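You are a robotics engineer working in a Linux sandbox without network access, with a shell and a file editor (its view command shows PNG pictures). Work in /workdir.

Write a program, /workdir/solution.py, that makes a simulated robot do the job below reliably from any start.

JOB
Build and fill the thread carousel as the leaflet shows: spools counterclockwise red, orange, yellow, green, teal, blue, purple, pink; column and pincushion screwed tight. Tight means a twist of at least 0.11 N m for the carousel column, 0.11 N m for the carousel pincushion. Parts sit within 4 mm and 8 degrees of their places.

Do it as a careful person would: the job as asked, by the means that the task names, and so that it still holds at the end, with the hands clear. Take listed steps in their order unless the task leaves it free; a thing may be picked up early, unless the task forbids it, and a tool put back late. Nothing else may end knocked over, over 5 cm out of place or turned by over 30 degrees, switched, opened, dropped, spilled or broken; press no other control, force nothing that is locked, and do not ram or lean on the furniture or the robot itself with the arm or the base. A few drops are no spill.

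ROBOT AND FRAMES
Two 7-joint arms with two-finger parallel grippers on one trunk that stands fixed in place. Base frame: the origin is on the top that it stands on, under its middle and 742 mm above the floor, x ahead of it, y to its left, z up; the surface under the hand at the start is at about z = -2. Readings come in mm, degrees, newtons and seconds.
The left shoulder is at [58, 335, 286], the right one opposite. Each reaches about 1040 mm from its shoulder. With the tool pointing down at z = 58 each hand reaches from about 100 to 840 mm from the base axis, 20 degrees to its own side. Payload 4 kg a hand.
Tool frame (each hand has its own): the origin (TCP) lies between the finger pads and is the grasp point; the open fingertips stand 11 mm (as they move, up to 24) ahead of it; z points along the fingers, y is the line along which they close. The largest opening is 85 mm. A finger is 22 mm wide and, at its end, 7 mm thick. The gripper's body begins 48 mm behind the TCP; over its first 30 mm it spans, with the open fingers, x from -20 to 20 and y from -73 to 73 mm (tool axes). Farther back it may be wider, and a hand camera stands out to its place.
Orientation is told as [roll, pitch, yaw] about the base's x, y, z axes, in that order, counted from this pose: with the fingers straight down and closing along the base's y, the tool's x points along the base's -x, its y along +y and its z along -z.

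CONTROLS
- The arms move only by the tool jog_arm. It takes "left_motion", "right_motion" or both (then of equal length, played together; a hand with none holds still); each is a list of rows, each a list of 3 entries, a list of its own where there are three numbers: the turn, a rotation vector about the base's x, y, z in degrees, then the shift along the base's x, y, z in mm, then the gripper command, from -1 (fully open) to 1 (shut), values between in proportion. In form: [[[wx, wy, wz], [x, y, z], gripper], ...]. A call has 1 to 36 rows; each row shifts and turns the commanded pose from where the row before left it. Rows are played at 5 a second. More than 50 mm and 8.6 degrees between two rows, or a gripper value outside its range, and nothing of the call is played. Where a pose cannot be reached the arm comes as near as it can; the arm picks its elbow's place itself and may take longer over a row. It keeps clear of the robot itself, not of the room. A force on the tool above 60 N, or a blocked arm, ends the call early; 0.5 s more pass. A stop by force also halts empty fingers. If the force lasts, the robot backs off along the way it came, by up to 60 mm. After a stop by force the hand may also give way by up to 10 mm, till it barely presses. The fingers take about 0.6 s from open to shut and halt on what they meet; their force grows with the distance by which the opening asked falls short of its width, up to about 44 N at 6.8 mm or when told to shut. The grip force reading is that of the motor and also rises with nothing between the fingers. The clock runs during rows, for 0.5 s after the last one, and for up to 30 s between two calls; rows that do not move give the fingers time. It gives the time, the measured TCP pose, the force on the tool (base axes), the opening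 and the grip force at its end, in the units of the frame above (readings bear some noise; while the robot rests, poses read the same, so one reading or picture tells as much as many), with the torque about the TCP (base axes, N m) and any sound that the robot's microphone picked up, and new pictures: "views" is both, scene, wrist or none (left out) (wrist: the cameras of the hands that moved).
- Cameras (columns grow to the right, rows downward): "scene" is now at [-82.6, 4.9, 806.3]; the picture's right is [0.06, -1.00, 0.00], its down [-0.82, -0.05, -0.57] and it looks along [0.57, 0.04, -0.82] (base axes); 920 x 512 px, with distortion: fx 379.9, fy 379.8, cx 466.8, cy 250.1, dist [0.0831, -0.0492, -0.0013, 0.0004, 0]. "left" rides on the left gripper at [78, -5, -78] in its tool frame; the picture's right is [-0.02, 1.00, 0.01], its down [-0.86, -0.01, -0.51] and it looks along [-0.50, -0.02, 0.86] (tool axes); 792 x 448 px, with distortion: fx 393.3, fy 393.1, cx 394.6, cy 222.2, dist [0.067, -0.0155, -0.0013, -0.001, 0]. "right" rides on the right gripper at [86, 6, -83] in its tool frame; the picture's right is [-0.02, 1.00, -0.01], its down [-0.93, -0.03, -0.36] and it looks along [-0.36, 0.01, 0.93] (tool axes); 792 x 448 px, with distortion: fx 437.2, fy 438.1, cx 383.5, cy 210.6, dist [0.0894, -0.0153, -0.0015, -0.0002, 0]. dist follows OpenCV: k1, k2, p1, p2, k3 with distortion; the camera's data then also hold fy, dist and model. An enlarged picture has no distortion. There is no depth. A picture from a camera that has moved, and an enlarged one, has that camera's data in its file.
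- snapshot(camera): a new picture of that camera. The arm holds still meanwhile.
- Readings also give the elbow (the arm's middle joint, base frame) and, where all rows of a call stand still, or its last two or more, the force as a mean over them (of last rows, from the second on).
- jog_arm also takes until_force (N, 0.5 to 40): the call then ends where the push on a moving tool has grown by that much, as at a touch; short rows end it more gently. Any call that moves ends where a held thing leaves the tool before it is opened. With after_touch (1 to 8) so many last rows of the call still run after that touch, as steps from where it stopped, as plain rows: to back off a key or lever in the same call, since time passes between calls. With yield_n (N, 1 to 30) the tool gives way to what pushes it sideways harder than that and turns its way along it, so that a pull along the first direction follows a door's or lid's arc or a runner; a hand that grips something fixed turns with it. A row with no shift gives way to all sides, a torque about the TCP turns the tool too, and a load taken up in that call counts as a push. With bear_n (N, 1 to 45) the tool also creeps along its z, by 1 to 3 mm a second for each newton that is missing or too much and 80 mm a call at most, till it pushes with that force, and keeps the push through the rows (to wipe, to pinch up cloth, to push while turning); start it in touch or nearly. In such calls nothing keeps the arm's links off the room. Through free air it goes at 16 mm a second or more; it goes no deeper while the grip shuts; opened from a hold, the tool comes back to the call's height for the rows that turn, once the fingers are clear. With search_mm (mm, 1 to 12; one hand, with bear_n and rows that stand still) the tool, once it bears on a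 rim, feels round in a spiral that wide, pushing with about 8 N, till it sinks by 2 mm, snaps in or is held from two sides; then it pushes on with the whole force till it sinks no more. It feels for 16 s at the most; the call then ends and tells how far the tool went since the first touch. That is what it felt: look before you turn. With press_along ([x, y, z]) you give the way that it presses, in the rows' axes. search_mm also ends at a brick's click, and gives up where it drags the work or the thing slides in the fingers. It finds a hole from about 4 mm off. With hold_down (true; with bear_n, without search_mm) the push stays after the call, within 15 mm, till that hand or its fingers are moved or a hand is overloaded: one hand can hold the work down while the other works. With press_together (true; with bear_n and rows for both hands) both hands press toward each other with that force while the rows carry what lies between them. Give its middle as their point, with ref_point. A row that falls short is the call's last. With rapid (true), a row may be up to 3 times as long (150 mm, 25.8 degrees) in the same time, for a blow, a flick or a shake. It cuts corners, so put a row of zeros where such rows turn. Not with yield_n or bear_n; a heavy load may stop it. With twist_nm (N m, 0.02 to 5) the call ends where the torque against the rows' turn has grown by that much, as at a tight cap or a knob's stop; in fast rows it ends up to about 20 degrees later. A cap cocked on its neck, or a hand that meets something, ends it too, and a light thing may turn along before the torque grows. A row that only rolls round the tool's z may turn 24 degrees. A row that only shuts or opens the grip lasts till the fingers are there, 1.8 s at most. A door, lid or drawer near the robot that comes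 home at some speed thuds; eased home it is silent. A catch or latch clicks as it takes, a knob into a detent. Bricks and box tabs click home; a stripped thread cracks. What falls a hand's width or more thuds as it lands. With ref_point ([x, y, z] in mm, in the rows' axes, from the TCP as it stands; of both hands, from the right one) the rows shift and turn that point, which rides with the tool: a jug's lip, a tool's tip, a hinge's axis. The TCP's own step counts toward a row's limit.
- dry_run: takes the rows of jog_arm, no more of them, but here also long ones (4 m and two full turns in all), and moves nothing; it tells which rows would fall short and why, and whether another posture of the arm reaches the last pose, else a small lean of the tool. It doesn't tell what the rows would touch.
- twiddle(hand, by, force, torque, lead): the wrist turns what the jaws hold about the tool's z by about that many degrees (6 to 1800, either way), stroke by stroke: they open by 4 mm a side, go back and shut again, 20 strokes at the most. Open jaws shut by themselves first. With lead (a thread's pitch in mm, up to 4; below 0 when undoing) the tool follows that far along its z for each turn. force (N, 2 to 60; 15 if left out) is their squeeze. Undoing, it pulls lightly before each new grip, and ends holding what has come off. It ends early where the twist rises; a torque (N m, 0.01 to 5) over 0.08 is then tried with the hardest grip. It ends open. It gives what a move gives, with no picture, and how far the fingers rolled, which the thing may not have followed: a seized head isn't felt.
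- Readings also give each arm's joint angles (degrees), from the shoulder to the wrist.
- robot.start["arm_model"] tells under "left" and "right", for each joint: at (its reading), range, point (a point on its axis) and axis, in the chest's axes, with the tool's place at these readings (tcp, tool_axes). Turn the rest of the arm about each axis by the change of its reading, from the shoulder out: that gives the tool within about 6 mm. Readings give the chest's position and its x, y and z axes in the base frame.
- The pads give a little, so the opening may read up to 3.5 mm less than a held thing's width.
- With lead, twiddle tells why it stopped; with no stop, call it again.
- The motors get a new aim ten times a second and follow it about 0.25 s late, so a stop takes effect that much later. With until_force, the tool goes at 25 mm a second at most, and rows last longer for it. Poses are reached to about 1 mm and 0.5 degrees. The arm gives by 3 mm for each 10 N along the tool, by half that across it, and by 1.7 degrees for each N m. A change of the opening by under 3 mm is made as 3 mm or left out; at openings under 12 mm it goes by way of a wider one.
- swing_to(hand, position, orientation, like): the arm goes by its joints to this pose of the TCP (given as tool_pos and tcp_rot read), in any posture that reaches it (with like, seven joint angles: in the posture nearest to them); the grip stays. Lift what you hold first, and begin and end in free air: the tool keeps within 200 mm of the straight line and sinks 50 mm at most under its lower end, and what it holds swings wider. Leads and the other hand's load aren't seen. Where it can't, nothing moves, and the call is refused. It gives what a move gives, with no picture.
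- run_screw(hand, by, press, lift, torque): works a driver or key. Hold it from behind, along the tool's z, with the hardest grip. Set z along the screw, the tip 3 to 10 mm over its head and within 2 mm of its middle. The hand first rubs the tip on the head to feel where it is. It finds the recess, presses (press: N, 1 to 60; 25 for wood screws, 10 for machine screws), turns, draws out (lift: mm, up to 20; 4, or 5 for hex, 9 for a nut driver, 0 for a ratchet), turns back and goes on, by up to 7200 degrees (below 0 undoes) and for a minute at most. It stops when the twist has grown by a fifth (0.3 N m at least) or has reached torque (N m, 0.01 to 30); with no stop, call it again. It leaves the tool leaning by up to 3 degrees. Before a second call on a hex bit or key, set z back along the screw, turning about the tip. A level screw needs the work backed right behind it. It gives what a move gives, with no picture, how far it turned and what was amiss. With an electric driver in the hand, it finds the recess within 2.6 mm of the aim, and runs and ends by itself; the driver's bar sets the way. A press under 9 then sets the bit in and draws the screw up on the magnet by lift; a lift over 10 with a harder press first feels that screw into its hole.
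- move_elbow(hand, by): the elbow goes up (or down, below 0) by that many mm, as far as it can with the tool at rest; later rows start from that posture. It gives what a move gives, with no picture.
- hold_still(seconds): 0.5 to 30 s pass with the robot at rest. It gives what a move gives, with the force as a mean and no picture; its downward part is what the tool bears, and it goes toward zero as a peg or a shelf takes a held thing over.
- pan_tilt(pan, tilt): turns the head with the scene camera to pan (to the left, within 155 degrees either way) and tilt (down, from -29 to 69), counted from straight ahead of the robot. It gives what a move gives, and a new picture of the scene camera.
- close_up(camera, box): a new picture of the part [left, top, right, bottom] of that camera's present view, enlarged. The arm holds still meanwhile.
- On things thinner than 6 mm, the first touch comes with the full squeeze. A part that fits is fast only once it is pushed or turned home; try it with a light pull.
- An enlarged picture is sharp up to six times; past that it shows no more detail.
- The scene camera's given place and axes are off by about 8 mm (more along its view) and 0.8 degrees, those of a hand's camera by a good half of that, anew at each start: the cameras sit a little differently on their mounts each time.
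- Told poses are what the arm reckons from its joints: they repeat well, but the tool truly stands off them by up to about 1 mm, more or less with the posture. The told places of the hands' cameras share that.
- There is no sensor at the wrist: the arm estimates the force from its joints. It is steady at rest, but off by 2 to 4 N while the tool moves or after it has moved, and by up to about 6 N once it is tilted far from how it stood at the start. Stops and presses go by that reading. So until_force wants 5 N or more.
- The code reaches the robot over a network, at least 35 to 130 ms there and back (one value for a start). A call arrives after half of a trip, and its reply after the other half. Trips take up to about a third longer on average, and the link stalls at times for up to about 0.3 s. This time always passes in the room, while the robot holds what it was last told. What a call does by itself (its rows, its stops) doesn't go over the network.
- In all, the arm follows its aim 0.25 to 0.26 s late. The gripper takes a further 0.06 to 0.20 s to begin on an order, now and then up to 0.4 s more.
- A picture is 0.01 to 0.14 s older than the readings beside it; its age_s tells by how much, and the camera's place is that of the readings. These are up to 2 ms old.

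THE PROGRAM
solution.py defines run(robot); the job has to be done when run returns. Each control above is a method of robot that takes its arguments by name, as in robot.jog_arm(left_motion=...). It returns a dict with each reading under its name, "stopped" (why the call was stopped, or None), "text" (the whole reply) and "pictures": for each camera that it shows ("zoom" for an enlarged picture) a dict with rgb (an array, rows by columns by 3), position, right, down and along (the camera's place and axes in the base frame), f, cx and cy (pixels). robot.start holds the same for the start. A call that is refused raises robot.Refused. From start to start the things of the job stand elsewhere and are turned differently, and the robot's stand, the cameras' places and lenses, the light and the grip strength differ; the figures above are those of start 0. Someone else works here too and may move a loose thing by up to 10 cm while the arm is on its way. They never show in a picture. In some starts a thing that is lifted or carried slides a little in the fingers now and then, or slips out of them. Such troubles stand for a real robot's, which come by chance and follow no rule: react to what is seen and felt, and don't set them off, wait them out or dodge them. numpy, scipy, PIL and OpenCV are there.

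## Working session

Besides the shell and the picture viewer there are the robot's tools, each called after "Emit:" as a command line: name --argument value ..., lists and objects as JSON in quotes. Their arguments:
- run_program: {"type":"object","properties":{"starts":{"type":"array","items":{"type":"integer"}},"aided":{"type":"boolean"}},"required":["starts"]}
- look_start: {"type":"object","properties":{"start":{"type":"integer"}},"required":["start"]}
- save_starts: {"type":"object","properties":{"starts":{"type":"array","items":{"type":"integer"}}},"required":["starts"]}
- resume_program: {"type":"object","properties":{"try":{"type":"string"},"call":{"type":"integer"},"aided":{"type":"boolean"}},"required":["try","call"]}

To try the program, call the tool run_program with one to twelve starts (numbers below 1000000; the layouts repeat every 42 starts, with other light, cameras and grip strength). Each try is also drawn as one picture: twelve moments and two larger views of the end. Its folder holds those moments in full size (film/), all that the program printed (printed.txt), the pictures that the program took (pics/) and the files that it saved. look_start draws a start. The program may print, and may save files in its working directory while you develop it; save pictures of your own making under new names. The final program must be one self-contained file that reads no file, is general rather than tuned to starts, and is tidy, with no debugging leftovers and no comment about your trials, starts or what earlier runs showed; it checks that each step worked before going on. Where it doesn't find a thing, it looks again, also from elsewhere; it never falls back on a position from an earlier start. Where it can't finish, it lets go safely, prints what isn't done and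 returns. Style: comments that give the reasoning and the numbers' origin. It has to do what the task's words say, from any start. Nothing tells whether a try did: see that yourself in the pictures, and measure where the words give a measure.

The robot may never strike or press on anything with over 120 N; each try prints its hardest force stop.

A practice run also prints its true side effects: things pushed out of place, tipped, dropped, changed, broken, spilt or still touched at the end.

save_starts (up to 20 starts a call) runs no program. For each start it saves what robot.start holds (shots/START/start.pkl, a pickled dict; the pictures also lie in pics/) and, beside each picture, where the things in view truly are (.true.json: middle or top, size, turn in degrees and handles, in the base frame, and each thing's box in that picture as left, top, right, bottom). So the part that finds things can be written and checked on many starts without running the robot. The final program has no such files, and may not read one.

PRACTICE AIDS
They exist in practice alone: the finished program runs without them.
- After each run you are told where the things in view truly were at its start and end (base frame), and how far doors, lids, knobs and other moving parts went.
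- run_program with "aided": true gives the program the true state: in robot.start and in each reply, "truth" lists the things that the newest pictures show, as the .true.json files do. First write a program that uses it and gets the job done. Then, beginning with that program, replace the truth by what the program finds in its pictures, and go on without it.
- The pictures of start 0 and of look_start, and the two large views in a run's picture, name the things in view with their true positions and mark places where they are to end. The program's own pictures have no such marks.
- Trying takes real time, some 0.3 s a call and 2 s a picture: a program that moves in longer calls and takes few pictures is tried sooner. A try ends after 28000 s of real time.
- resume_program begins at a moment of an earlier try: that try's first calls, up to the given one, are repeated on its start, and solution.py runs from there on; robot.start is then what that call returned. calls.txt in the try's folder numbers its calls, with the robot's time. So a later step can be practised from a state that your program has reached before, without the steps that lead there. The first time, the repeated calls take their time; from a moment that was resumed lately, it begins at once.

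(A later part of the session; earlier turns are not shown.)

```bash
cd /workdir; cat src/40_* src/50_* 
```

```text
# ---------------------------------------------------------------- the robot

class Trouble(Exception):
    """A step did not work out; the job takes stock and tries again."""


DOWN = np.diag([-1.0, 1.0, -1.0])         # the tool's axes at roll = pitch = yaw = 0
UPPER_ARM, FOREARM, HAND = 421, 314, 310  # mm between the joints, from robot.start["arm_model"]
HOME_JOINTS = [-27, 11, 0, 95, 0, 74, 27]   # either arm at its home pose, with the elbow up
WIDEST = 85.0
PITCH = 1.25                              # mm; both threads are M8
TIGHT, TIGHTEN = 0.11, 0.2                # N m: what the job asks, and that with twice the reading's noise
TOUCH = 9.0                               # N; the force reading wanders by up to 4 N in a move


def attitude(yaw, back=UP):
    """The tool's axes at this yaw, with the wrist in the direction `back` from the fingers."""
    return turn(swing(UP, back)) @ turn(UP * yaw) @ DOWN


def lean_and_yaw(R):
    lean = swing(UP, -R[:, 2])
    return lean, bearing((turn(-lean) @ R @ DOWN)[:, 0])


def tip_reach(opening):
    """How far the fingertips stand ahead of the TCP: they swing on 57.5 mm links, from 11 to 24 mm."""
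    return np.sqrt(57.5 ** 2 - (opening / 2 - 5.7) ** 2) - 33.0


def finger_boxes(opening):
    """Both fingers as boxes (low and high corner, tool frame): the pad, then its rib and links in steps."""
    inner, tip = opening / 2, tip_reach(opening)
    steps = [(11, 8, 0, 38), (8, 15, 4, 14), (11, 21, 14, 25), (14, 27, 25, 36), (20, 33, 36, 55)]
    boxes = [[(-x, inner, tip - far), (x, inner + thick, tip - near)] for x, thick, near, far in steps]
    boxes = np.array(boxes + [[(-20, 8, -95), (20, 75, tip - 55)]], float)
    mirrored = boxes.copy()
    mirrored[:, :, 1] = -boxes[:, ::-1, 1]
    return np.concatenate([boxes, mirrored])


# The palm, the gripper's body, the wrist, and the housings on its two sides, each with some mm to spare.
HAND_BOXES = np.array([[(-20, -40, -64), (20, 40, -48)], [(-40, -45, -140), (40, 45, -62)],
                       [(-52, -52, -360), (52, 52, -125)], [(-74, -24, -140), (-35, 24, -80)],
                       [(30, -50, -178), (90, 50, -128)]], float)


def corners(boxes):
    choice = np.array(list(itertools.product((0, 1), repeat=3)))
    return np.reshape(boxes, (-1, 2, 3))[:, choice, [0, 1, 2]].reshape(-1, 3)


class Camera:
    """Takes enlarged pictures. `error` leads from its told pose to its true one."""

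    def __init__(self, robot, name):
        self.robot, self.name = robot, name
        self.lens = robot.start["pictures"][name]
        self.size = np.array(self.lens["rgb"].shape[1::-1])
        self.told = camera_pose(self.lens)
        self.error = Pose()

    def shoot(self, points):
        """A picture just wide enough for these points, enlarged six times at most."""
        q = (self.told @ self.error).into(points)
        flat = np.clip(q[:, :2] / np.maximum(q[:, 2:], 1.0), -1.3, 1.3)
        r2 = np.minimum((flat ** 2).sum(1, keepdims=True), 1.5)
        k1, k2 = self.lens["dist"][:2]
        pixels = flat * (1 + k1 * r2 + k2 * r2 ** 2) * self.lens["f"] + [self.lens["cx"], self.lens["cy"]]
        low, high = np.clip(pixels.min(0), 0, self.size), np.clip(pixels.max(0), 0, self.size)
        half = self.size / 2 * np.clip(((high - low) / self.size).max(), 1 / 6, 1.0)
        centre = np.clip((low + high) / 2, half, self.size - half)
        box = np.r_[centre - half, centre + half].round(2).tolist()
        return Picture(self.robot.close_up(camera=self.name, box=box)["pictures"]["zoom"], self.error)


def ball(centre, radius):
    return centre + radius * unit([d for d in itertools.product((-1, 0, 1), repeat=3) if any(d)])


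class Arm:
    """One arm with its gripper and camera. `aim` is the commanded pose, `tool` the measured one.
    `load` is the part in the fingers, if any, and `held` its pose in the tool frame."""

    def __init__(self, robot, side):
        self.robot, self.side = robot, side
        self.home = Pose([400, 500 if side == "left" else -500, 300], attitude(180))
        model = robot.start["arm_model"][side]
        self.shoulder = np.add(robot.start["chest position"], model["point"][1])
        self.other_arm = np.linspace(self.shoulder, self.home.p, 8)[:, :2] * [1, -1]  # parked, seen from above
        self.roll_sign = np.sign(np.dot(model["axis"][6], model["tool_axes"][2]))
        self.camera = Camera(robot, side)
        self.mount, self.load, self.held = Pose(), None, Pose()
        self.read(robot.start)
        self.mount = self.tool.inverse() @ camera_pose(self.camera.lens)
        self.read(robot.start)
        self.aim, self.grip = self.tool, -1.0

    def read(self, reply):
        def get(name):
            return np.array(reply[f"{self.side}_{name}"], float)
        self.tool = Pose(get("tool_pos"), Rotation.from_euler("xyz", get("tcp_rot"), degrees=True).as_matrix() @ DOWN)
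        self.opening, self.force, self.torque = float(get("opening")), get("wrist_force"), get("torque")
        self.joints, self.elbow = get("joint angles"), get("elbow")
        self.camera.told = self.tool @ self.mount
        if self.load:
            self.load.pose = self.tool @ self.held
        return reply

    @property
    def eye(self):
        """The camera's true pose in the tool frame."""
        return self.mount @ self.camera.error

    def boxes(self, opening):
        camera = [[(35, self.eye.p[1] - 20, -128), self.eye.p + [24, 20, 9]]]
        return np.concatenate([finger_boxes(opening), HAND_BOXES, camera])

    def posture(self, tool):
        """Elbow, wrist, wrist bend and wrist twist (joints 6 and 7) with the elbow straight up."""
        wrist = tool.p - HAND * tool.axis
        span = min(norm(wrist - self.shoulder), UPPER_ARM + FOREARM - 0.1)
        out = unit(wrist - self.shoulder)
        foot = (span ** 2 + UPPER_ARM ** 2 - FOREARM ** 2) / (2 * span)
        elbow = self.shoulder + foot * out + np.sqrt(max(UPPER_ARM ** 2 - foot ** 2, 0)) * unit(UP - out * out[2])
        forearm = unit(wrist - elbow)
        return elbow, wrist, angle(forearm, tool.axis), bearing(forearm @ tool.R)

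    def stretch(self, tool):
        """How far the wrist is from the ends of its reach (735 mm at most) and from the other arm:
        1 or more is comfortable, 0 the limit."""
        wrist = tool.p - HAND * tool.axis
        span = norm(wrist - self.shoulder)
        return min((725 - span) / 25, (span - 230) / 50, (norm(self.other_arm - wrist[:2]).min() - 150) / 40)

    def ease(self, tool):
        """The same for all of the arm: the wrist bends by 117 degrees at most, and twists by 175."""
        _, _, bend, twist = self.posture(tool)
        return min(self.stretch(tool), (112 - bend) / 10, (bend - 15) / 15, (160 - abs(twist)) / 25)

    def strain(self, tool):
        """Ranks poses: low for those that are comfortable and near the present one."""
        return abs(self.posture(tool)[3] - self.posture(self.aim)[3]) / 150 - min(self.ease(tool), 1.5)

    def way(self, start, end, stride=40.0):
        """Poses from one to the other, a row apart, turning the way that the wrist allows."""
        (lean0, yaw0), (lean1, yaw1) = lean_and_yaw(start.R), lean_and_yaw(end.R)
        free = self.posture(end)[3] - self.posture(start)[3]
        free += bearing(end.p - self.shoulder) - bearing(start.p - self.shoulder)
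        spin = free + wrap(yaw1 - yaw0 - free)
        # The pace swells and fades (1.4 times the mean at most); a row may turn 8.6 degrees.
        count = int(1.4 * max(norm(end.p - start.p) / stride, np.hypot(spin, 1.5 * norm(lean1 - lean0)) / 7.5)) + 1
        time = np.arange(1, count + 1) / count
        return [Pose(start.p + s * (end.p - start.p),
                     turn(lean0 + s * (lean1 - lean0)) @ turn(UP * (yaw0 + s * spin)) @ DOWN)
                for s in time - 0.4 * np.sin(2 * np.pi * time) / (2 * np.pi)]

    def play(self, poses, **options):
        """Plays the poses as rows. Tells whether they all ran, with no stop and none out of reach."""
        for first in range(0, len(poses), 36):
            chunk = poses[first:first + 36]
            rows = [[rotvec_of(b.R @ a.R.T).tolist(), (b.p - a.p).tolist(), self.grip]
                    for a, b in zip([self.aim] + chunk, chunk)]
            self.reply = self.read(self.robot.jog_arm(**{f"{self.side}_motion": rows}, **options))
            self.aim = chunk[-1]
            if self.load and self.opening < HOLDS[self.load.shape][0] - 7:
                lost, self.load, self.aim = self.load, None, self.tool
                raise Trouble(f"the {lost} slipped out of the fingers")
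            short = self.reply["stopped"] or "out of reach" in self.reply["text"]
            if short:
                self.aim = self.tool
                return False
        return True

    def go(self, *targets, stride=40.0, **options):
        poses = []
        for target in targets:
            poses += self.way(poses[-1] if poses else self.aim, target, stride)
        return self.play(poses, **options)

    def move(self, *targets, stride=40.0):
        """A move through free air, ending at rest so that pictures agree with the readings."""
        arrived = self.go(*targets, targets[-1], stride=stride)
        if arrived and norm(self.tool.p - self.aim.p) > 2.5:
            log(f"LAG {self.tool.p - self.aim.p} {self.joints}") #DEV
            arrived = self.play([self.aim] * 4)
            log(f"LAG {self.tool.p - self.aim.p} {self.force}") #DEV
        # Rows are relative, and stops reset the commanded pose, so the readings keep `aim` from drifting.
        miss = self.tool.p - self.aim.p
        self.aim = self.aim.turned(0.4 * rotvec_of(self.tool.R @ self.aim.R.T), self.aim.p).shifted(0.4 * miss)
        if not arrived or norm(miss) > 6:
            raise Trouble(f"the {self.side} hand did not get to {targets[-1].p.round()}")

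    def feel(self, target, slow=0.0):
        """A straight move that ends at a touch; gives how far short the tool stayed. Its first `slow` mm
        and its last few are crept, as a stop comes a quarter of a second late. By then a part
        may have slipped over the chamfer that it touched, so the move goes on as long as it gains."""
        way = unit(target.p - self.aim.p)
        short = (target.p - self.aim.p) @ way
        for _ in range(4):
            marks = [0.0]
            while marks[-1] < short:
                marks.append(marks[-1] + (4.5 if slow <= marks[-1] < short - 7 else 1.5))
            free = self.play([target.shifted(-way * max(short - mark, 0)) for mark in marks], until_force=TOUCH)
            before, short, slow = short, (target.p - self.tool.p) @ way, 7.0
            if not free:
                self.aim = target.shifted(-way * short)
            if free or short < 2 or before - short < 2:
                break
        return short

    def trim(self, target):
        """Comes down to the target in three steps, taking out the millimetre by which the joints stick."""
        for share in (1 / 3, 1 / 2, 1):
            miss = target.p - self.tool.p
            self.play([Pose(self.aim.p + miss * [0.8, 0.8, share], target.R)])

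    def jaws(self, opening):
        self.grip = float(np.clip(1 - 2 * opening / WIDEST, -1, 1))
        self.play([self.aim] * 2)

    def roll(self, degrees):
        """Turns the hand about its own axis, which takes the last joint alone."""
        count = int(abs(degrees) / 8) + 2
        self.play([self.aim.spun(degrees * i / count) for i in range(1, count + 1)])

    def twiddle(self, degrees):
        """Turns a screwed part in (or out, below 0) until it is tight or has turned that far.
        Gives how far the fingers rolled; they end open and turned as they began."""
        rolled, way, wrist = 0.0, float(np.sign(degrees)), self.joints[6]
        for _ in range(5):  # a call lasts a minute, or two and a half turns, at most
            reply = self.read(self.robot.twiddle(hand=self.side, by=way * min(abs(degrees) - rolled, 1800),
                                                 force=10, torque=TIGHTEN, lead=way * PITCH))
            rolled += abs(reply["fingers rolled"])
            log(f"   twiddle {rolled} {reply['stopped']} at {self.tool.p} j7 {self.joints[6]}", level=2) #DEV
            if reply["stopped"] or rolled > abs(degrees) - 30:
                break
        self.aim = self.tool
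        self.jaws(HOLDS[self.load.shape][0] + 10)
        self.roll(self.roll_sign * (wrist - self.joints[6]))
        log(f"   wrist {wrist} {self.joints[6]}", level=2) #DEV
        return rolled

    def twist(self, degrees):
        """The twist that the part between the fingers withstands when they turn on it. The reading's
        offset stays put while the arm rests, so the twist is what vanishes when they let go."""
        opening = self.opening
        self.roll(-degrees)
        self.jaws(0)
        self.roll(degrees)
        held = self.torque[2]
        self.jaws(opening)
        log(f"   twist {held - self.torque[2]:.2f}", level=2) #DEV
        return held - self.torque[2]

    def raise_elbow(self):
        """The elbow drifts sideways over many moves; up is where `posture` expects it."""
        elbow = self.posture(self.tool)[0]
        if norm(elbow - self.elbow) > 90:
            self.read(self.robot.move_elbow(hand=self.side, by=float(elbow[2] - self.elbow[2] + 5)))

    def loosen(self):
        """Takes wrist and elbow away from the ends of their joints, with the fingers staying where they are."""
        if abs(self.joints[6]) > 150:
            self.roll(-self.roll_sign * np.sign(self.joints[6]) * 40)
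        self.raise_elbow()

    def unwind(self):
        """Swings to the home posture, which has all joints far from their ends. It wants free air."""
        self.read(self.robot.swing_to(hand=self.side, position=self.home.p.tolist(),
                                      orientation=[0, 0, 180], like=HOME_JOINTS))
        self.aim = self.tool

    def go_home(self, *by_way_of):
        self.move(*by_way_of, self.home)
        if np.abs(self.joints - HOME_JOINTS).max() > 50:
            self.unwind()

    def view(self, point, distance, twist=0.0, back=UP):
        """The tool pose that puts the point in the middle of the picture, at that distance."""
        R = attitude(bearing(point - self.shoulder) + 180 + twist, back)
        return Pose(point - R @ self.eye.out(UP * distance), R)

    def shoot(self, points):
        picture = self.camera.shoot(points)
        for box in finger_boxes(self.opening):
            if box[0, 2] > -90:
                picture.cover(self.tool.out(corners(box + [[-0.7], [0.7]])))
        return picture


# ---------------------------------------------------------------- the bench

class Part:
    def __init__(self, shape, pose, colour=None):
        self.shape, self.pose, self.colour = shape, pose, colour

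    def __str__(self):
        return f"{self.colour} {self.shape.name}" if self.colour else self.shape.name

    @property
    def middle(self):
        return self.pose.out(self.shape.middle)

    @property
    def skin(self):
        return self.pose.out(self.shape.skin)

    def distance(self, points):
        """How far the points are from the cylinder round this part; below 0 inside it."""
        own = self.pose.into(points) - self.shape.middle
        return outside(np.stack([norm(own[..., :2]) - self.shape.radius,
                                 np.abs(own[..., 2]) - self.shape.height / 2], -1))


def outside(excess):
    """The signed distance from a box, given by how much each coordinate lies beyond it."""
    return norm(np.maximum(excess, 0)) + np.minimum(excess.max(-1), 0)


def clearance(tool, boxes, parts, least=30.0):
    """The least distance of the hand from these parts, if it is under `least`."""
    centres, halves = boxes.mean(1), np.ptp(boxes, axis=1) / 2
    for part in parts:
        near = outside(np.abs(tool.into(part.middle) - centres) - halves) < part.shape.reach + least
        if least > 0 and near.any():
            points = tool.into(part.skin)
            low, high = boxes[near, 0].min(0) - least, boxes[near, 1].max(0) + least
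            points = points[((points > low) & (points < high)).all(1)]
            least = outside(np.abs(points[:, None] - centres[near]) - halves[near]).min(initial=least)
    return least


def gap(part, parts, least=30.0):
    """The least distance of one part from these others, if it is under `least`."""
    near = [other for other in parts if part.distance(other.middle) < other.shape.reach + least]
    return min([least] + [part.distance(other.skin).min() for other in near])


class Bench:
    """What is known of the work place. `built` is the carousel so far, base first.
    `loose` is None until the other parts have been looked for."""

    def __init__(self, mat, easel, base):
        self.mat, self.easel, self.built, self.loose = mat, easel, [base], None

    @property
    def parts(self):
        return self.built + (self.loose or [])

    def besides(self, *parts):
        return [part for part in self.parts if part not in parts]

    def off_mat(self, points):
        return outside(np.abs(self.mat.pose.into(points)[..., :2]) - MAT_HALF)

    def floor(self, points):
        """The height of the mat or the table under the points. The mat's edge is known to 1.5 mm."""
        return self.mat.pose.p[2] - MAT_THICKNESS * (self.off_mat(points) > 1.5)

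    def levels(self, point):
        """The heights on which a part seen near this point may rest."""
        return set(self.floor(ball(point, 30)))

    def off_easel(self, points):
        x, y, z = np.moveaxis(self.easel.pose.into(points), -1, 0)
        return outside(np.stack([0.866 * x + 0.5 * z - 3, np.abs(y) - EASEL_HALF, z - EASEL_HEIGHT], -1))

    def headroom(self, points):
        """The least distance of the points from mat, table and easel, and from parts not yet seen."""
        unseen = COLUMN.height if self.loose is None else 0.0
        return min((points[:, 2] - self.floor(points)).min() - unseen, self.off_easel(points).min() - 3)

    def room(self, tool, boxes):
        """The least distance of the hand from mat, table and easel."""
        return clearance(tool, boxes, [self.mat, self.easel], min(30.0, self.headroom(tool.out(corners(boxes)))))

    def orient(self, part, before=None):
        """Of two like ends, the top is the upper one. On a lying part it is the one that
        was the top `before`, or else the outer one, as on a part that toppled off the mat."""
        axis = part.pose.axis
        hint = axis @ before.axis if before else self.off_mat(part.middle + axis) - self.off_mat(part.middle)
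        if part.shape.reversible and axis[2] + 0.4 * hint < 0:
            part.pose = part.pose @ Pose(UP * part.shape.height, DOWN)

    def cells(self):
        """The mat and the table round it in six overlapping boxes, each by its corners."""
        return [self.mat.pose.out(corners(np.array([[x - 135, y - 195, -10], [x + 135, y + 195, 20]])))
                for y in (310, 0, -310) for x in (-95, 105)]
```

```bash
cd /workdir; cat src/55_* src/60_* 
```

```text
# ---------------------------------------------------------------- finding the parts

def relocate(pictures, part, span, depth, others=()):
    """Finds an upright part again, up to `span` mm aside and `depth` higher or lower."""
    guesses = [part.pose.shifted(UP * z) for z in np.linspace(-depth, depth, 2 * int(depth / 4) + 1) if depth >= 4]
    return locate(pictures, part.shape, guesses or [part.pose], span, others=others, tilt=3.0, height=depth)


def find_large(wide, shape, z, pictures=()):
    """Finds the base or a turntable anywhere in the wide picture: first its disc, then its pins."""
    guesses = [Pose([x, y, z]) for x in range(350, 700, 100) for y in range(-500, 501, 100)]
    disc = locate([wide], shape, guesses, 60, best=1, tilt=3.0, height=3.0).pose
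    guesses = [Pose(disc.p, disc.R @ turn(UP * yaw)) for yaw in range(0, shape.period or 1, 3)]
    return locate([wide, *best_views(pictures, disc.p)], shape, guesses, 10, tilt=10.0, height=3.0)


def find_furniture(wide, z):
    """The mat and the leaflet's easel, given the height of the mat."""
    found = []
    for wire, height, ahead, aside, yaws in ((MAT, z, (420, 600), (-140, 200), range(-14, 15)),
                                             (EASEL, z - MAT_THICKNESS, (190, 400), (-140, 160), range(-26, 27, 2))):
        guesses = [Pose([x, y, height], turn(UP * yaw))
                   for x in range(*ahead, 40) for y in range(*aside, 45) for yaw in yaws]
        fit = locate([wide], wire, guesses, 25, 2.5, 5, tilt=0.01, height=0.01)
        if fit.score < 0.15:
            raise Trouble(f"the {wire.name} is not in view")
        log(wire.name, round(fit.score, 2), fit.pose.p) #DEV
        found.append(Part(wire, fit.pose))
    return found


def busy_spots(picture, bench, known):
    """Places on the bench where edges run in many directions and no known part accounts for them."""
    shrink, z = 2, bench.mat.pose.p[2] + 8
    field = picture.strokes(shrink, 4 * FAINT).copy()
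    pixels = np.dstack(np.meshgrid(*map(np.arange, field.shape[1::-1]))) * shrink
    places = picture.on_level(pixels, z)
    scale = picture.scale(picture.on_level(picture.size / 2, z)) / shrink
    for part in [*known, bench.easel]:
        if picture.eye.into(part.skin)[:, 2].min() > 20:
            hull = cv2.convexHull((picture.project(part.skin) / shrink).round().astype(np.int32))
            cv2.fillConvexPoly(field, hull, (0, 0))
            cv2.polylines(field, [hull], True, (0, 0), int(5 * scale) + 1)
    field[bench.off_mat(places) > 130] = 0
    # Along a straight edge the strokes agree; round a small part they cancel.
    busy = cv2.GaussianBlur(norm(field), (0, 0), 8 * scale) - norm(cv2.GaussianBlur(field, (0, 0), 8 * scale))
    peaks = (busy > 0.08) & (busy == cv2.dilate(busy, np.ones((int(20 * scale) | 1,) * 2)))
    peaks &= (np.minimum(pixels, picture.size - pixels) > 12 * scale * shrink).all(2)
    return [(strength, picture, pixel) for strength, pixel in zip(busy[peaks], pixels[peaks])]


def stances(shape):
    """The ways other than upright in which a part comes to rest: on its side, or leaning on the mat's edge."""
    count = int(np.clip(shape.reach / 2, 8, 24))
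    lying = [turn(level(b) * 90) for b in np.arange(0, 180 if shape.reversible else 360, 180 / count)]
    tilts = {SPOOL: (), COLUMN: (), RING: (15, 30), CUSHION: (20,)}.get(shape, (25, 50))
    return lying + [turn(level(b) * tilt) for tilt in tilts for b in range(0, 360, 30)]


def evidence(fit):
    """How strongly a fit speaks for its shape. Chance puts a quarter of any lines on edges,
    and does so more readily for a small shape or one of which little shows."""
    return (fit.score - 0.25) * np.sqrt(min(fit.shape.reach, fit.length / 8))


def best_views(pictures, point):
    """The pictures that show the point, one for each camera place."""
    views = {}
    for picture in sorted(pictures, key=lambda picture: angle(picture.eye.axis, point - picture.eye.p)):
        if picture.shows(picture.project(ball(point, 12))).mean() > 0.5:
            views.setdefault(tuple(picture.eye.p.round()), picture)
    return list(views.values())[:3]


def settle(picture, pictures, shape, pose, bench, others):
    """Makes a resting pose of one that fits this picture, with the other pictures deciding on
    its depth, and on whether the part is upright after all or the other way round."""
    middle = pose.out(shape.middle)
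    views = best_views(pictures, middle) or [picture]
    stands = [(np.eye(3), 1.0, 1.15)]
    if pose.tilt > 3:
        stands.append((pose.R, 15.0, 1.0))
    if pose.tilt > 60 and not shape.reversible:
        stands.append((pose.R @ DOWN, 15.0, 1.0))
    best, most = Fit(shape, pose), 0.0
    for (R, tilt, odds), floor in itertools.product(stands, bench.levels(middle)):
        rest = picture.on_level(picture.project(middle), floor - shape.lowest(R) + R[2] @ shape.middle)
        joint = refine(views, shape, Pose(rest - R @ shape.middle, R), 3.0, tilt, 0.2 + tilt / 10, others)
        # The cameras disagree by up to a millimetre, so each picture scores by itself.
        each = [refine([view], shape, joint.pose, 1.0, 1.0, 0.2, others) for view in views]
        length = sum(fit.length for fit in each)
        score = sum(fit.score * fit.length for fit in each) / (length + 1e-9)
        if score * odds > most:
            best, most = Fit(shape, joint.pose, score, length), score * odds
    return best


def identify(picture, pixel, pictures, shapes, bench, others, upright=False):
    """The likeliest of the shapes near this pixel, judged in all pictures."""
    spot = picture.on_level(pixel, bench.mat.pose.p[2] + 8)
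    fits = []
    for shape in shapes:
        guesses = []
        for R in [np.eye(3)] + ([] if upright else stances(shape)):
            middle = picture.on_level(pixel, bench.floor(spot) - shape.lowest(R) + R[2] @ shape.middle)
            guesses.append(Pose(middle - R @ shape.middle, R))
        for group in filter(None, (guesses[:1], guesses[1:])):
            fits.append(locate([picture], shape, group, 6 + shape.reach, 1.3, 5, others, tilt=15.0, height=2.0))
    likely = [fit for fit in sorted(fits, key=evidence)[-3:] if fit.score > 0.3]
    return max((settle(picture, pictures, fit.shape, fit.pose, bench, others) for fit in likely),
               key=evidence, default=Fit(fits[0].shape, fits[0].pose))


def find_parts(pictures, wanted, bench, known):
    """Finds as many of the wanted shapes as show: first those that plainly stand upright, then the rest."""
    wanted, known, found = list(wanted), list(known), []
    for upright, needed in ((True, 1.2), (False, 0.8), (False, 0.5)):
        spots = [spot for picture in pictures for spot in busy_spots(picture, bench, known)] if wanted else []
        fits = []
        for _, picture, pixel in sorted(spots, key=lambda spot: -spot[0]):
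            if not any(evidence(fit) > 1.2 and covers(picture, fit, pixel) for fit in fits):
                fits.append(identify(picture, pixel, pictures, dict.fromkeys(wanted), bench, known + [bench.mat], upright))
        for fit in sorted(fits, key=evidence, reverse=True):
            part = Part(fit.shape, fit.pose)
            part.fit=fit #DEV
            if fit.shape in wanted and evidence(fit) > needed and gap(part, known) > -2:
                wanted.remove(fit.shape)
                known.append(part)
                found.append(part)
        0 and log(upright,needed,len(spots),len(fits),len(found),['%s %.2f'%(f.shape.name[:4],evidence(f)) for f in fits if evidence(f)>.3 and gap(Part(f.shape,f.pose), known) > -2]) #DEV
    return found


def covers(picture, fit, pixel):
    hull = cv2.convexHull(picture.project(fit.pose.out(fit.shape.skin)).astype(np.float32))
    return cv2.pointPolygonTest(hull, tuple(map(float, pixel)), True) > -3


def colour_at(picture, points, others):
    """The median colour of those of the points that show, or None."""
    seen = picture.shows(picture.project(points))
    for other in others:
        seen[seen] = ~other.shape.hides(other.pose.into(points[seen]), other.pose.into(picture.eye.p))
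    u, v = picture.project(points[seen]).round().astype(int).T
    return np.median(picture.rgb[v, u], 0) + 1.0 if len(u) > 20 else None


# Hue and saturation of each spool's label and thread, against the grey mat. The labels tell the
# cool colours apart best; the warm ones bleach there in strong light, and their threads decide.
COLOURS = {"red": (5, 0.5, 6, 0.78), "orange": (32, 0.4, 20, 0.78), "yellow": (55, 0.35, 42, 0.76),
           "green": (110, 0.3, 95, 0.42), "teal": (178, 0.33, 160, 0.35), "blue": (225, 0.33, 237, 0.42),
           "purple": (283, 0.3, 292, 0.45), "pink": (345, 0.17, 356, 0.41)}


def tints(pictures, spool, bench):
    """The colours of label and thread, as two arrows of hue and saturation, averaged over the views."""
    around = level(np.arange(0, 360, 10))
    label = np.vstack([around * r + UP * z for r in (7.5, 9.5) for z in (-0.3, 44.3)])
    thread = np.vstack([around * 14.6 + UP * z for z in range(10, 35, 3)])
    mat = bench.mat.pose.out([(x, y, 0) for x in range(-130, 131, 10) for y in range(-360, 361, 10)])
    arrows = [], []
    for picture in best_views(pictures, spool.middle):
        grey = colour_at(picture, mat, [part for part in bench.parts if part.shape.radius > 30])
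        for points, found in zip((label, thread), arrows):
            colour = colour_at(picture, spool.pose.out(points), in_line(picture, SPOOL, spool.pose, bench.parts))
            if colour is not None and grey is not None:
                hue, saturation, _ = cv2.cvtColor(np.float32([[colour / grey]]), cv2.COLOR_RGB2HSV)[0, 0]
                found.append(level(hue) * saturation)
    return np.array([np.mean(found, 0) if found else np.full(3, np.nan) for found in arrows])


def name_colours(pictures, bench):
    """Shares out the colours that are not yet on the carousel among the loose spools."""
    spools = [part for part in bench.loose if part.shape is SPOOL]
    names = [name for name in COLOURS if name not in [part.colour for part in bench.built]]
    if spools:
        table = np.reshape([COLOURS[name] for name in names], (-1, 2, 2))
        seen = np.array([tints(pictures, spool, bench) for spool in spools])
        cost = np.nansum((seen[:, None] - level(table[..., 0]) * table[..., 1:]) ** 2, (2, 3))
        for i, j in zip(*linear_sum_assignment(cost)):
            spools[i].colour = names[j]
            spools[i].margin = np.delete(cost[i], j).min(initial=9) - cost[i, j] #DEV


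# ---------------------------------------------------------------- planning

# Where the pads take each part: its width there, the height of the spot on its axis that lies
# between them, and how far the fingertips go past that spot. The column's tip stays 3 mm off the palm.
HOLDS = {RING: (34, 6, 3.5), LARGE: (36, 20, 8), SPOOL: (31, 24, 8), COLUMN: (26, 43, 6), SMALL: (36, 19, 7),
         BOBBIN: (21, 6, 3.5), THIMBLE: (19, 11, 6), COLLAR: (22, 8, 5), CUSHION: (46, 11, 8)}
MOST_LEAN = 53.0  # degrees; beyond this the wrist comes down to the mat


def held_straight(shape):
    """The pose in the tool frame of a part that is held along its axis."""
    width, spot, depth = HOLDS[shape]
    return Pose(UP * (spot - depth + tip_reach(width)), DOWN)


def rests(arm, shape, held):
    """The poses, on a floor at the origin, in which a part held like this can be let go so that it ends
    on its foot. If the hand needs the room, it may be tilted up to 25 degrees short of toppling."""
    back = -held.inverse().axis
    most = np.clip(np.degrees(np.arctan2(2 * shape.radius, shape.height)) - 25, 0, angle(back, UP))
    hand = corners(arm.boxes(HOLDS[shape][0]))
    poses = [resting(shape, turn(unit(swing(back, UP)) * tilt)) for tilt in (0, most / 2, most)]
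    return [pose for pose in poses if angle(pose.R @ back, UP) < MOST_LEAN
            and (pose @ held.inverse()).out(hand)[:, 2].min() > 1.0]


def resting(shape, R):
    return Pose(UP * (0.3 - shape.lowest(R)) - (R @ shape.middle) * [1, 1, 0], R)


def grips(arm, part):
    """Tool poses that would hold the part, each with a cost. A grip along its axis costs under 10,
    a slanted one from which it can be stood up under 30; with the rest it can only be laid elsewhere."""
    width, spot, depth = HOLDS[part.shape]
    tilt = part.pose.tilt if part.pose.tilt > 3 else 0.0
    R = turn(UP * bearing(part.pose.axis)) @ turn([0, tilt, 0])
    frames = [Pose(part.pose.out(UP * spot) - R[:, 2] * spot, R @ turn(UP * roll)) for roll in range(0, 360, 10)]
    slants = [0] + [sign * s for s in (10, 20, 30, 38, 45, 52, 60, 75, 90, 105, 120) for sign in (1, -1)]
    offsets = itertools.product((0, 3, -3, 6, -6) if tilt else [0], (0, 1.5, 3, 5))
    for (aside, shallow), slant in itertools.product(offsets, slants):
        grip = Pose(UP * spot, turn([0, slant, 0]) @ DOWN) @ Pose([aside, 0, depth - shallow - tip_reach(width)])
        tools = [tool for tool in (frame @ grip for frame in frames)
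                 if -tool.R[2, 2] > np.cos(np.radians(MOST_LEAN)) and abs(tool.R[2, 1]) < (0.1 if slant else 0.55)]
        if tools and shallow < depth:
            upright = rests(arm, part.shape, grip.inverse())
            cost = (0 if not slant else 10 + (abs(slant) + upright[0].tilt) / 10 if upright
                    else 30 + abs(abs(slant) - 90) / 10)
            yield from ((cost + abs(aside) / 3 + shallow / 2 + 2 * abs(tool.R[2, 1]), tool) for tool in tools)


def plan_grasp(arm, part, bench, others):
    """The cheapest grip that the arm reaches with room to come in: cost, tool pose and opening, or None."""
    width = HOLDS[part.shape][0]
    options = []
    for cost, tool in grips(arm, part):
        ease = min(arm.ease(tool), arm.ease(tool.shifted(-50 * tool.axis)))
        if ease > 0.2:
            cost += 1.5 * max(1.5 - ease, 0) + abs(arm.posture(tool)[3]) / 200
            # Roomy first: (extra cost, gap beside each pad, distance from other parts).
            options += [(cost + extra, tool, width + 2 * play, spare)
                        for extra, play, spare in ((0, 7, 6.0), (1, 5, 3.0), (3, 3, 1.0))]
    for cost, tool, opening, spare in sorted(options, key=lambda option: option[0]):
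        boxes = arm.boxes(opening)
        if bench.room(tool, finger_boxes(width)) > 0.8 and all(
                bench.room(pose, boxes) > 0.8 and clearance(pose, boxes, others, spare + 1) > spare
                and clearance(pose, boxes, [part], 2.0) > 1.5
                for pose in (tool.shifted(-back * tool.axis) for back in (0, 12, 28, 50))):
            return cost, tool, opening
    return None


def free_spots(part, bench):
    """Places on the mat for this part, the roomiest and nearest first."""
    half = MAT_HALF - min(part.shape.reach + 15, 60)
    spots = bench.mat.pose.out([(x, y, 0) for x in np.linspace(-half[0], half[0], 9)
                                for y in np.linspace(-half[1], half[1], 25)])
    free = np.min([norm((spots - other.middle)[:, :2]) - other.shape.radius for other in bench.besides(part)], 0)
    free = np.minimum(free, norm((spots - bench.built[0].pose.p)[:, :2]) - LARGE.radius - 35) - part.shape.radius
    order = np.argsort(0.06 * norm(spots - part.middle) - np.minimum(free, 55))
    return spots[order][free[order] > 15]


def plan_rest(arm, bench, next_arms):
    """Where to put the held part down so that one of `next_arms` can take it better: standing
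    if the grip allows that, else lying the right way for it. Gives the tool pose and opening, or None."""
    part, shape = arm.load, arm.load.shape
    others, opening = bench.besides(part), HOLDS[shape][0] + 16
    boxes = arm.boxes(opening)
    lying = resting(shape, turn(unit(swing(-arm.held.inverse().axis, UP)) * 90))
    for rest in rests(arm, shape, arm.held) + [lying]:
        turned = [Pose(R=turn(UP * yaw)) @ rest @ arm.held.inverse() for yaw in range(0, 360, 20)]
        for spot in free_spots(part, bench)[:60]:
            for tool in sorted((tool.shifted(spot) for tool in turned), key=arm.strain):
                if all(arm.ease(at) > 0.5 and bench.room(at, boxes) > 0.5 and clearance(at, boxes, others, 9.0) > 8
                       for at in (tool, tool.shifted(UP * 40), tool.shifted(-50 * tool.axis))):
                    grasps = [plan_grasp(hand, Part(shape, tool @ arm.held), bench, others) for hand in next_arms]
                    if not grasps or any(grasp and grasp[0] < (30 if rest is lying else 10) for grasp in grasps):
                        return tool, opening
                    if rest is not lying:
                        break
    return None


def plan_route(arm, target, bench):
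    """Corner poses from where the hand is to the target, over everything and no higher than need be:
    what slips out of the fingers should not fall far."""
    boxes, others = arm.boxes(arm.opening), bench.besides(arm.load)

    def margin(tool):
        least = clearance(tool, boxes, others, min(15.0, bench.room(tool, boxes)))
        if arm.load and least > 0:
            carried = Part(arm.load.shape, tool @ arm.held)
            least = min(bench.headroom(carried.skin), gap(carried, others, least))
        return least

    start = arm.aim
    ends = [(end, margin(end)) for end in (start, target)]
    ease = min(0.0, arm.ease(start), arm.ease(target)) - 0.3

    def free(tool):
        # Near an end the way may be as narrow as it is there.
        wanted = min([14.0] + [least - 1.5 + 0.15 * norm((tool.p - end.p)[:2]) for end, least in ends])
        return arm.stretch(tool) > ease and margin(tool) >= wanted

    lowest = min(start.p[2], target.p[2])
    for height in np.arange(lowest, lowest + 400, 15.0):
        route = [end.shifted(UP * (height - end.p[2])) for end in (start, target) if height > end.p[2]] + [target]
        if all(free(tool) for a, b in zip([start] + route, route) for tool in arm.way(a, b, 14.0)):
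            return route
    raise Trouble(f"the {arm.side} hand has no free way to {target.p.round()}")


def plan_view(arm, point, distance, twist, sideways, bench):
    """A free, reachable tool pose for looking at the point, as near to the one asked for as can be."""
    out = unit((point - arm.shoulder) * [1, 1, 0])
    changes = itertools.product((0, 30, 70, 130), (0, 0.25, -0.25, 0.5, -0.5), (0, 35, -35, 80, -80))
    boxes = arm.boxes(arm.opening)
    for further, inward, more in sorted(changes, key=lambda c: c[0] / 60 + abs(c[1]) * 2 + abs(c[2]) / 50):
        tool = arm.view(point, distance + further, twist + more, unit(UP - inward * out + sideways * np.cross(UP, out)))
        if arm.ease(tool) > 0.6 and clearance(tool, boxes, bench.parts, bench.room(tool, boxes)) > 15:
            return tool
    raise Trouble(f"the {arm.side} hand cannot look at {point.round()}")
```

```bash
cd /workdir; cat src/70_* src/75_* 
```

```text
# ---------------------------------------------------------------- the job

# The leaflet's steps: the part, its colour, the part that it goes on, and where its foot sits on that.
STEPS = ([(RING, None, BASE, UP * 20), (LARGE, None, BASE, UP * 32)]
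         + [(SPOOL, colour, LARGE, level(45 * i) * 68 + UP * 8) for i, colour in enumerate(COLOURS)]
         + [(COLUMN, None, BASE, UP * 63), (SMALL, None, COLUMN, UP * 50)]
         + [(BOBBIN, None, SMALL, level(b) * 44 + UP * 8) for b in (0, 120, 240)]
         + [(THIMBLE, None, SMALL, level(b) * 44 + UP * 8) for b in (60, 180, 300)]
         + [(COLLAR, None, COLUMN, UP * 78), (CUSHION, None, COLUMN, UP * 94)])
# How far over its seat a part's foot meets the tip of its pin.
ENTRY = {RING: 55, LARGE: 43, SPOOL: 32, COLUMN: 12, SMALL: 56, BOBBIN: 17, THIMBLE: 16, COLLAR: 28, CUSHION: 12}
SCREWED = (COLUMN, CUSHION)
THREAD = 5.5  # mm of a stud's 12 that hold; the rest is a plain lead-in


class Worker:
    """Moves the arms over the bench, and keeps what is known of it up to date."""

    def __init__(self, robot):
        self.robot = robot
        self.arms = [Arm(robot, "left"), Arm(robot, "right")]
        self.head = Camera(robot, "scene")
        self.bench = None
        self.active = None
        self.ready = False

    def travel(self, arm, target):
        """One arm works at a time; the other waits beside the mat, out of the head's view."""
        if self.active is not arm:
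            self.park()
            self.active = arm
        arm.move(*plan_route(arm, target, self.bench))

    def park(self):
        if arm := self.active:
            load = arm.load
            try:
                arm.go_home(*plan_route(arm, arm.home, self.bench))
            except Trouble as trouble:
                log("PARK", trouble, arm.joints, level=0) #DEV
                if load is not arm.load:
                    raise
                # A swing sinks 50 mm at most, so from over the easel it meets nothing.
                arm.loosen()
                arm.go(arm.aim.shifted(UP * (EASEL_HEIGHT + 130 - arm.aim.p[2])))
                arm.unwind()
            self.active = None

    def nearer_arm(self, point):
        return min(self.arms, key=lambda arm: norm(point - arm.shoulder))

    def look(self, arm, points, distance, twist=0.0, sideways=0.0):
        self.travel(arm, plan_view(arm, points.mean(0), distance, twist, sideways, self.bench))
        arm.raise_elbow()
        return arm.shoot(points)

    def overview(self, pan):
        """The head's picture of the table in front of the robot."""
        self.head.told = camera_pose(self.robot.pan_tilt(pan=pan, tilt=55)["pictures"]["scene"])
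        return self.head.shoot(corners([[100, -500, 0], [740, 560, 0]]) @ turn(UP * pan).T)

    def get_ready(self):
        """Finds base, mat and easel, and works out how the three cameras truly sit."""
        for arm in self.arms:
            arm.go_home(arm.aim.shifted(UP * max(arm.home.p[2] - arm.aim.p[2], 0)))
            log(arm.side, arm.joints) #DEV
        for pan in (0, 20, -20):
            wide = self.overview(pan)
            base = find_large(wide, BASE, MAT_THICKNESS)
            if base.score > 0.4:
                break
        else:
            raise Trouble("the base is not in view")
        base = Part(BASE, Pose(base.pose.p))
        self.bench = Bench(*find_furniture(wide, base.pose.p[2]), base)
        discs = [Part(shape, find_large(wide, shape, base.pose.p[2]).pose) for shape in (LARGE, SMALL)]
        closer = [self.head.shoot(ball(part.middle, part.shape.reach + 15)) for part in [base] + discs]
        seen = [(picture, relocate([picture], part, 8, 20)) for picture, part in zip(closer, [base] + discs)]
        sightings = []
        for arm in self.arms:
            before = base.pose
            self.calibrate_hand(arm, base)
            for disc, sighting in zip(discs, seen[1:]):
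                disc.pose = disc.pose.shifted(base.pose.p - before.p)
                if self.nearer_arm(disc.middle) is arm:
                    fit = relocate([self.look(arm, ball(disc.middle, disc.shape.reach + 25), 280)], disc, 25, 8)
                    log(disc, fit.score, sighting[1].score, fit.pose.p) #DEV
                    if min(fit.score, sighting[1].score) > 0.35:
                        sightings.append((*sighting, fit.pose))
        # The head's camera is set right by the large parts, where the hands have seen them.
        self.head.error, _, miss = calibrate([(*seen[0], base.pose)] + sightings, Pose(), 0.01)
        log("head", self.head.error.p, miss) #DEV
        if pan:
            wide = self.overview(0)
        wide.eye = wide.told @ self.head.error
        self.bench, self.ready = Bench(*find_furniture(wide, base.pose.p[2]), base), True

    def calibrate_hand(self, arm, base):
        """The base, seen from six sides, gives both its own place and the camera's error."""
        views = [(-90, 250, 0), (-30, 230, -0.45), (0, 320, 0), (0, 230, 0), (30, 230, 0.45), (90, 250, 0)]
        for _ in range(3):
            pictures = [self.look(arm, ball(base.pose.out(UP * 25), 95), distance, twist, sideways)
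                        for twist, distance, sideways in views]
            fits = [relocate([picture], base, 35, 25) for picture in pictures]
            error, place = arm.camera.error, base.pose
            for _ in range(2):
                good = [(picture, fit, place) for picture, fit in zip(pictures, fits) if fit.score > 0.4]
                if len(good) < 5:
                    break
                error, shift, miss = calibrate(good, error, 50.0)
                place = place.shifted(shift)
                fits = [refine([picture], BASE, place, 1.0, 0.3, 0.5) for picture in pictures]
            else:
                log(arm.side, error.p, place.p, miss) #DEV
                if miss < 0.4:
                    arm.camera.error, base.pose = error, place
                    return
            fit = relocate([self.look(arm, ball(base.middle, 200), 380)], base, 120, 10)
            base.pose = Pose(fit.pose.p) if fit.score > 0.4 else base.pose
        raise Trouble(f"the {arm.side} camera's views of the base do not agree")

    def survey(self):
        """Finds all loose parts, in the head's pictures and in those of a hand from the other side."""
        bench = self.bench
        wanted = [step[0] for step in STEPS[len(bench.built) - 1:]]
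        bench.loose = None
        self.park()
        pictures = [self.head.shoot(cell) for cell in bench.cells()]
        wide = self.head.shoot(np.vstack(bench.cells()))
        for twist in (0, 70, -70):
            for cell in bench.cells():
                arm = self.nearer_arm(cell.mean(0))
                if arm.opening < WIDEST - 5:
                    arm.jaws(WIDEST)
                pictures.append(self.look(arm, cell, 310, twist - bearing(cell.mean(0) - arm.shoulder)))
            discs = [find_large(wide, shape, bench.mat.pose.p[2], pictures) for shape in wanted if shape.period]
            found = [Part(fit.shape, fit.pose) for fit in discs if fit.score > 0.3]
            found += find_parts(pictures, [shape for shape in wanted if not shape.period], bench, bench.built + found)
            if len(found) == len(wanted):
                break
        bench.loose = found
        name_colours(pictures, bench)
        for part in found:
            bench.orient(part)
        log("survey", len(found), "/", len(wanted), "; ".join(f"{p} {p.middle.round()} t{p.pose.tilt:.0f} e{evidence(p.fit):.1f}" for p in found if hasattr(p, 'fit') and (p.pose.tilt > 3 or evidence(p.fit) < 1)), "margin", min([(round(p.margin, 2), p.colour) for p in found if p.colour], default=0)) #DEV
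        keep_all("survey", [wide] + pictures, bench) #DEV


class Handler(Worker):
    """Takes parts up, whatever way they lie."""

    def inspect(self, arm, part):
        """A close look at a part and its neighbours: anything may have been moved since the survey."""
        bench, shape = self.bench, part.shape
        plain = part.pose.tilt < 3 and bench.off_mat(part.middle) < -shape.radius / 2
        pictures = [self.look(arm, ball(part.middle, shape.reach + 40), 170 + shape.reach, twist, sideways)
                    for twist, sideways in ([(0, 0)] if plain else [(-30, -0.3), (30, 0.3)])]
        others, picture = bench.besides(part) + [bench.mat], pictures[-1]
        fit = locate(pictures[::-1], shape, [part.pose], 10, 1.0, others=others, tilt=10.0, height=2.0)
        if not shape.period:
            fit = settle(picture, pictures, shape, fit.pose, bench, others)
            if not plain or evidence(fit) < 1.0:
                anew = identify(picture, picture.project(part.middle), pictures, [shape], bench, others)
                fit = max(fit, anew, key=evidence)
        log(f"inspect {part} {fit.score:.2f} moved {fit.pose.out(shape.middle) - part.middle} tilt {fit.pose.tilt:.0f}", level=2) #DEV
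        keep_all(f"inspect {part}", pictures, bench, fit=(shape.name, fit.pose.p, fit.pose.R)) #DEV
        # A like part nearby is not this one.
        if evidence(fit) < 0.5 or norm(fit.pose.out(shape.middle) - part.middle) > 15:
            raise Trouble(f"the {part} is not where it was")
        before, part.pose = part.pose, fit.pose
        bench.orient(part, before)

    def choose(self, parts, able):
        """The arm, the part and the grasp that cost least and stand a close look, or None.
        An arm that is not among the `able` ones would have to pass the part on."""
        for _ in range(3):
            pairs = [(max(grasp[0], 12 * (arm not in able)) + 1.5 * (arm is not self.active)
                      + norm(part.middle - arm.shoulder) / 150, arm, part) for part in parts for arm in self.arms
                     if (grasp := plan_grasp(arm, part, self.bench, self.bench.besides(part)))]
            if not pairs:
                break
            _, arm, part = min(pairs, key=lambda pair: pair[0])
            self.inspect(arm, part)
            if grasp := plan_grasp(arm, part, self.bench, self.bench.besides(part)):
                return arm, part, grasp
        return None

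    def pick(self, arm, part, grasp):
        """Takes the part and lifts it. Tells whether it is held along its axis."""
        bench, shape = self.bench, part.shape
        cost, tool, opening = grasp
        arm.jaws(opening)
        back = tip_reach(opening) - tool.into(part.skin)[:, 2].min() + 14
        self.travel(arm, tool.shifted(-back * tool.axis))
        # A last look, from just above it.
        picture = arm.shoot(ball(part.middle, shape.reach + 12))
        fit = locate([picture], shape, [part.pose], 8, 0.8, others=bench.besides(part), tilt=1.0, height=0.3)
        moved = fit.pose.out(shape.middle) - part.middle
        log(f"pick {part} {arm.side} cost {cost:.1f} open {opening} score {fit.score:.2f} moved {moved}", level=2) #DEV
        keep_all(f"pick {part}", [picture], bench, fit=(shape.name, fit.pose.p, fit.pose.R)) #DEV
        if fit.score < 0.25 or norm(moved) > 4:
            raise Trouble(f"the {part} is not where it was")
        tool, part.pose = tool.shifted(moved), part.pose.shifted(moved)
        if arm.feel(tool) > 2.5:
            log(f"   short {arm.tool.p - tool.p} F {arm.force}", level=2) #DEV
            arm.move(arm.aim.shifted(-back * tool.axis))
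            raise Trouble(f"the fingers met something on the way to the {part}")
        arm.jaws(0)
        log(f"   grip {arm.opening} at {arm.tool.p - tool.p} F {arm.force}", level=2) #DEV
        # The pads give, so the opening reads up to 3.5 mm under the width.
        if not -5.5 < arm.opening - HOLDS[shape][0] < 3:
            arm.jaws(opening)
            arm.move(arm.aim.shifted(-back * tool.axis))
            raise Trouble(f"the fingers did not close on the {part}")
        arm.load, arm.held = part, arm.tool.inverse() @ part.pose
        arm.move(arm.aim.shifted(UP * 18), stride=8.0)
        return cost < 10

    def gauge(self, arm):
        """Sees how the part sits in the fingers, where it may have slid or swung."""
        part = arm.load
        picture = arm.shoot(ball(part.middle, part.shape.reach + 8))
        # The pads hold it in their middle.
        centred = part.pose.shifted(-arm.tool.R[:, 1] * arm.tool.into(part.middle)[1])
        guesses = [centred.turned(arm.tool.R[:, 1] * swung, part.middle).shifted(UP * slid)
                   for swung in (0, -6, 6, -14, 14) for slid in (0, -3, 3, -7, -12, -18)]
        fit = refine([picture], part.shape, centred, 1.5, tilt=4.0, height=2.0)
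        shifted = locate([picture], part.shape, guesses, 6, 0.7, 4, tilt=8.0, height=4.0)
        if shifted.score > 1.15 * fit.score:
            fit = shifted
        held = arm.tool.inverse() @ fit.pose
        log(f"   gauge {fit.score:.2f} foot {held.p} change {held.p - arm.held.p} lean {swing(-UP, held.axis)[:2]}", level=2) #DEV
        keep_all(f"gauge {part}", [picture], self.bench, fit=(part.shape.name, fit.pose.p, fit.pose.R), tool=(arm.tool.p, arm.tool.R)) #DEV
        if fit.score > 0.25:
            arm.held, part.pose = held, fit.pose

    def let_go(self, arm, opening):
        """Opens the fingers and draws them back until they are clear of the part."""
        part, arm.load = arm.load, None
        arm.jaws(opening)
        back = tip_reach(opening) - arm.tool.into(part.skin)[:, 2].min() + 16
        arm.move(arm.aim.shifted(-back * arm.aim.axis), stride=12.0)

    def put_down(self, arm, next_arms):
        self.gauge(arm)
        rest = plan_rest(arm, self.bench, next_arms)
        if not rest:
            raise Trouble(f"there is no room on the mat for the {arm.load}")
        tool, opening = rest
        log(f"put down {arm.load} at {(tool @ arm.held).p} tilt {(tool @ arm.held).tilt:.0f} tool {tool.axis}") #DEV
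        self.travel(arm, tool.shifted(UP * 16))
        arm.feel(tool)
        log(f"   at {arm.tool.p - tool.p} F {arm.force} joints {arm.joints}", level=2) #DEV
        self.let_go(arm, opening)

    def set_aside(self, part):
        """Moves the part to a free place. Tells whether there was room to take it."""
        if chosen := self.choose([part], self.arms):
            self.pick(*chosen)
            self.put_down(chosen[0], self.arms)
        return bool(chosen)

    def make_room(self, part):
        """Moves the nearest neighbour that can be taken away from this part."""
        for other in sorted(set(self.bench.loose) - {part}, key=lambda other: part.distance(other.skin).min())[:3]:
            if self.set_aside(other):
                return
        raise Trouble(f"the {part} is hemmed in")
```

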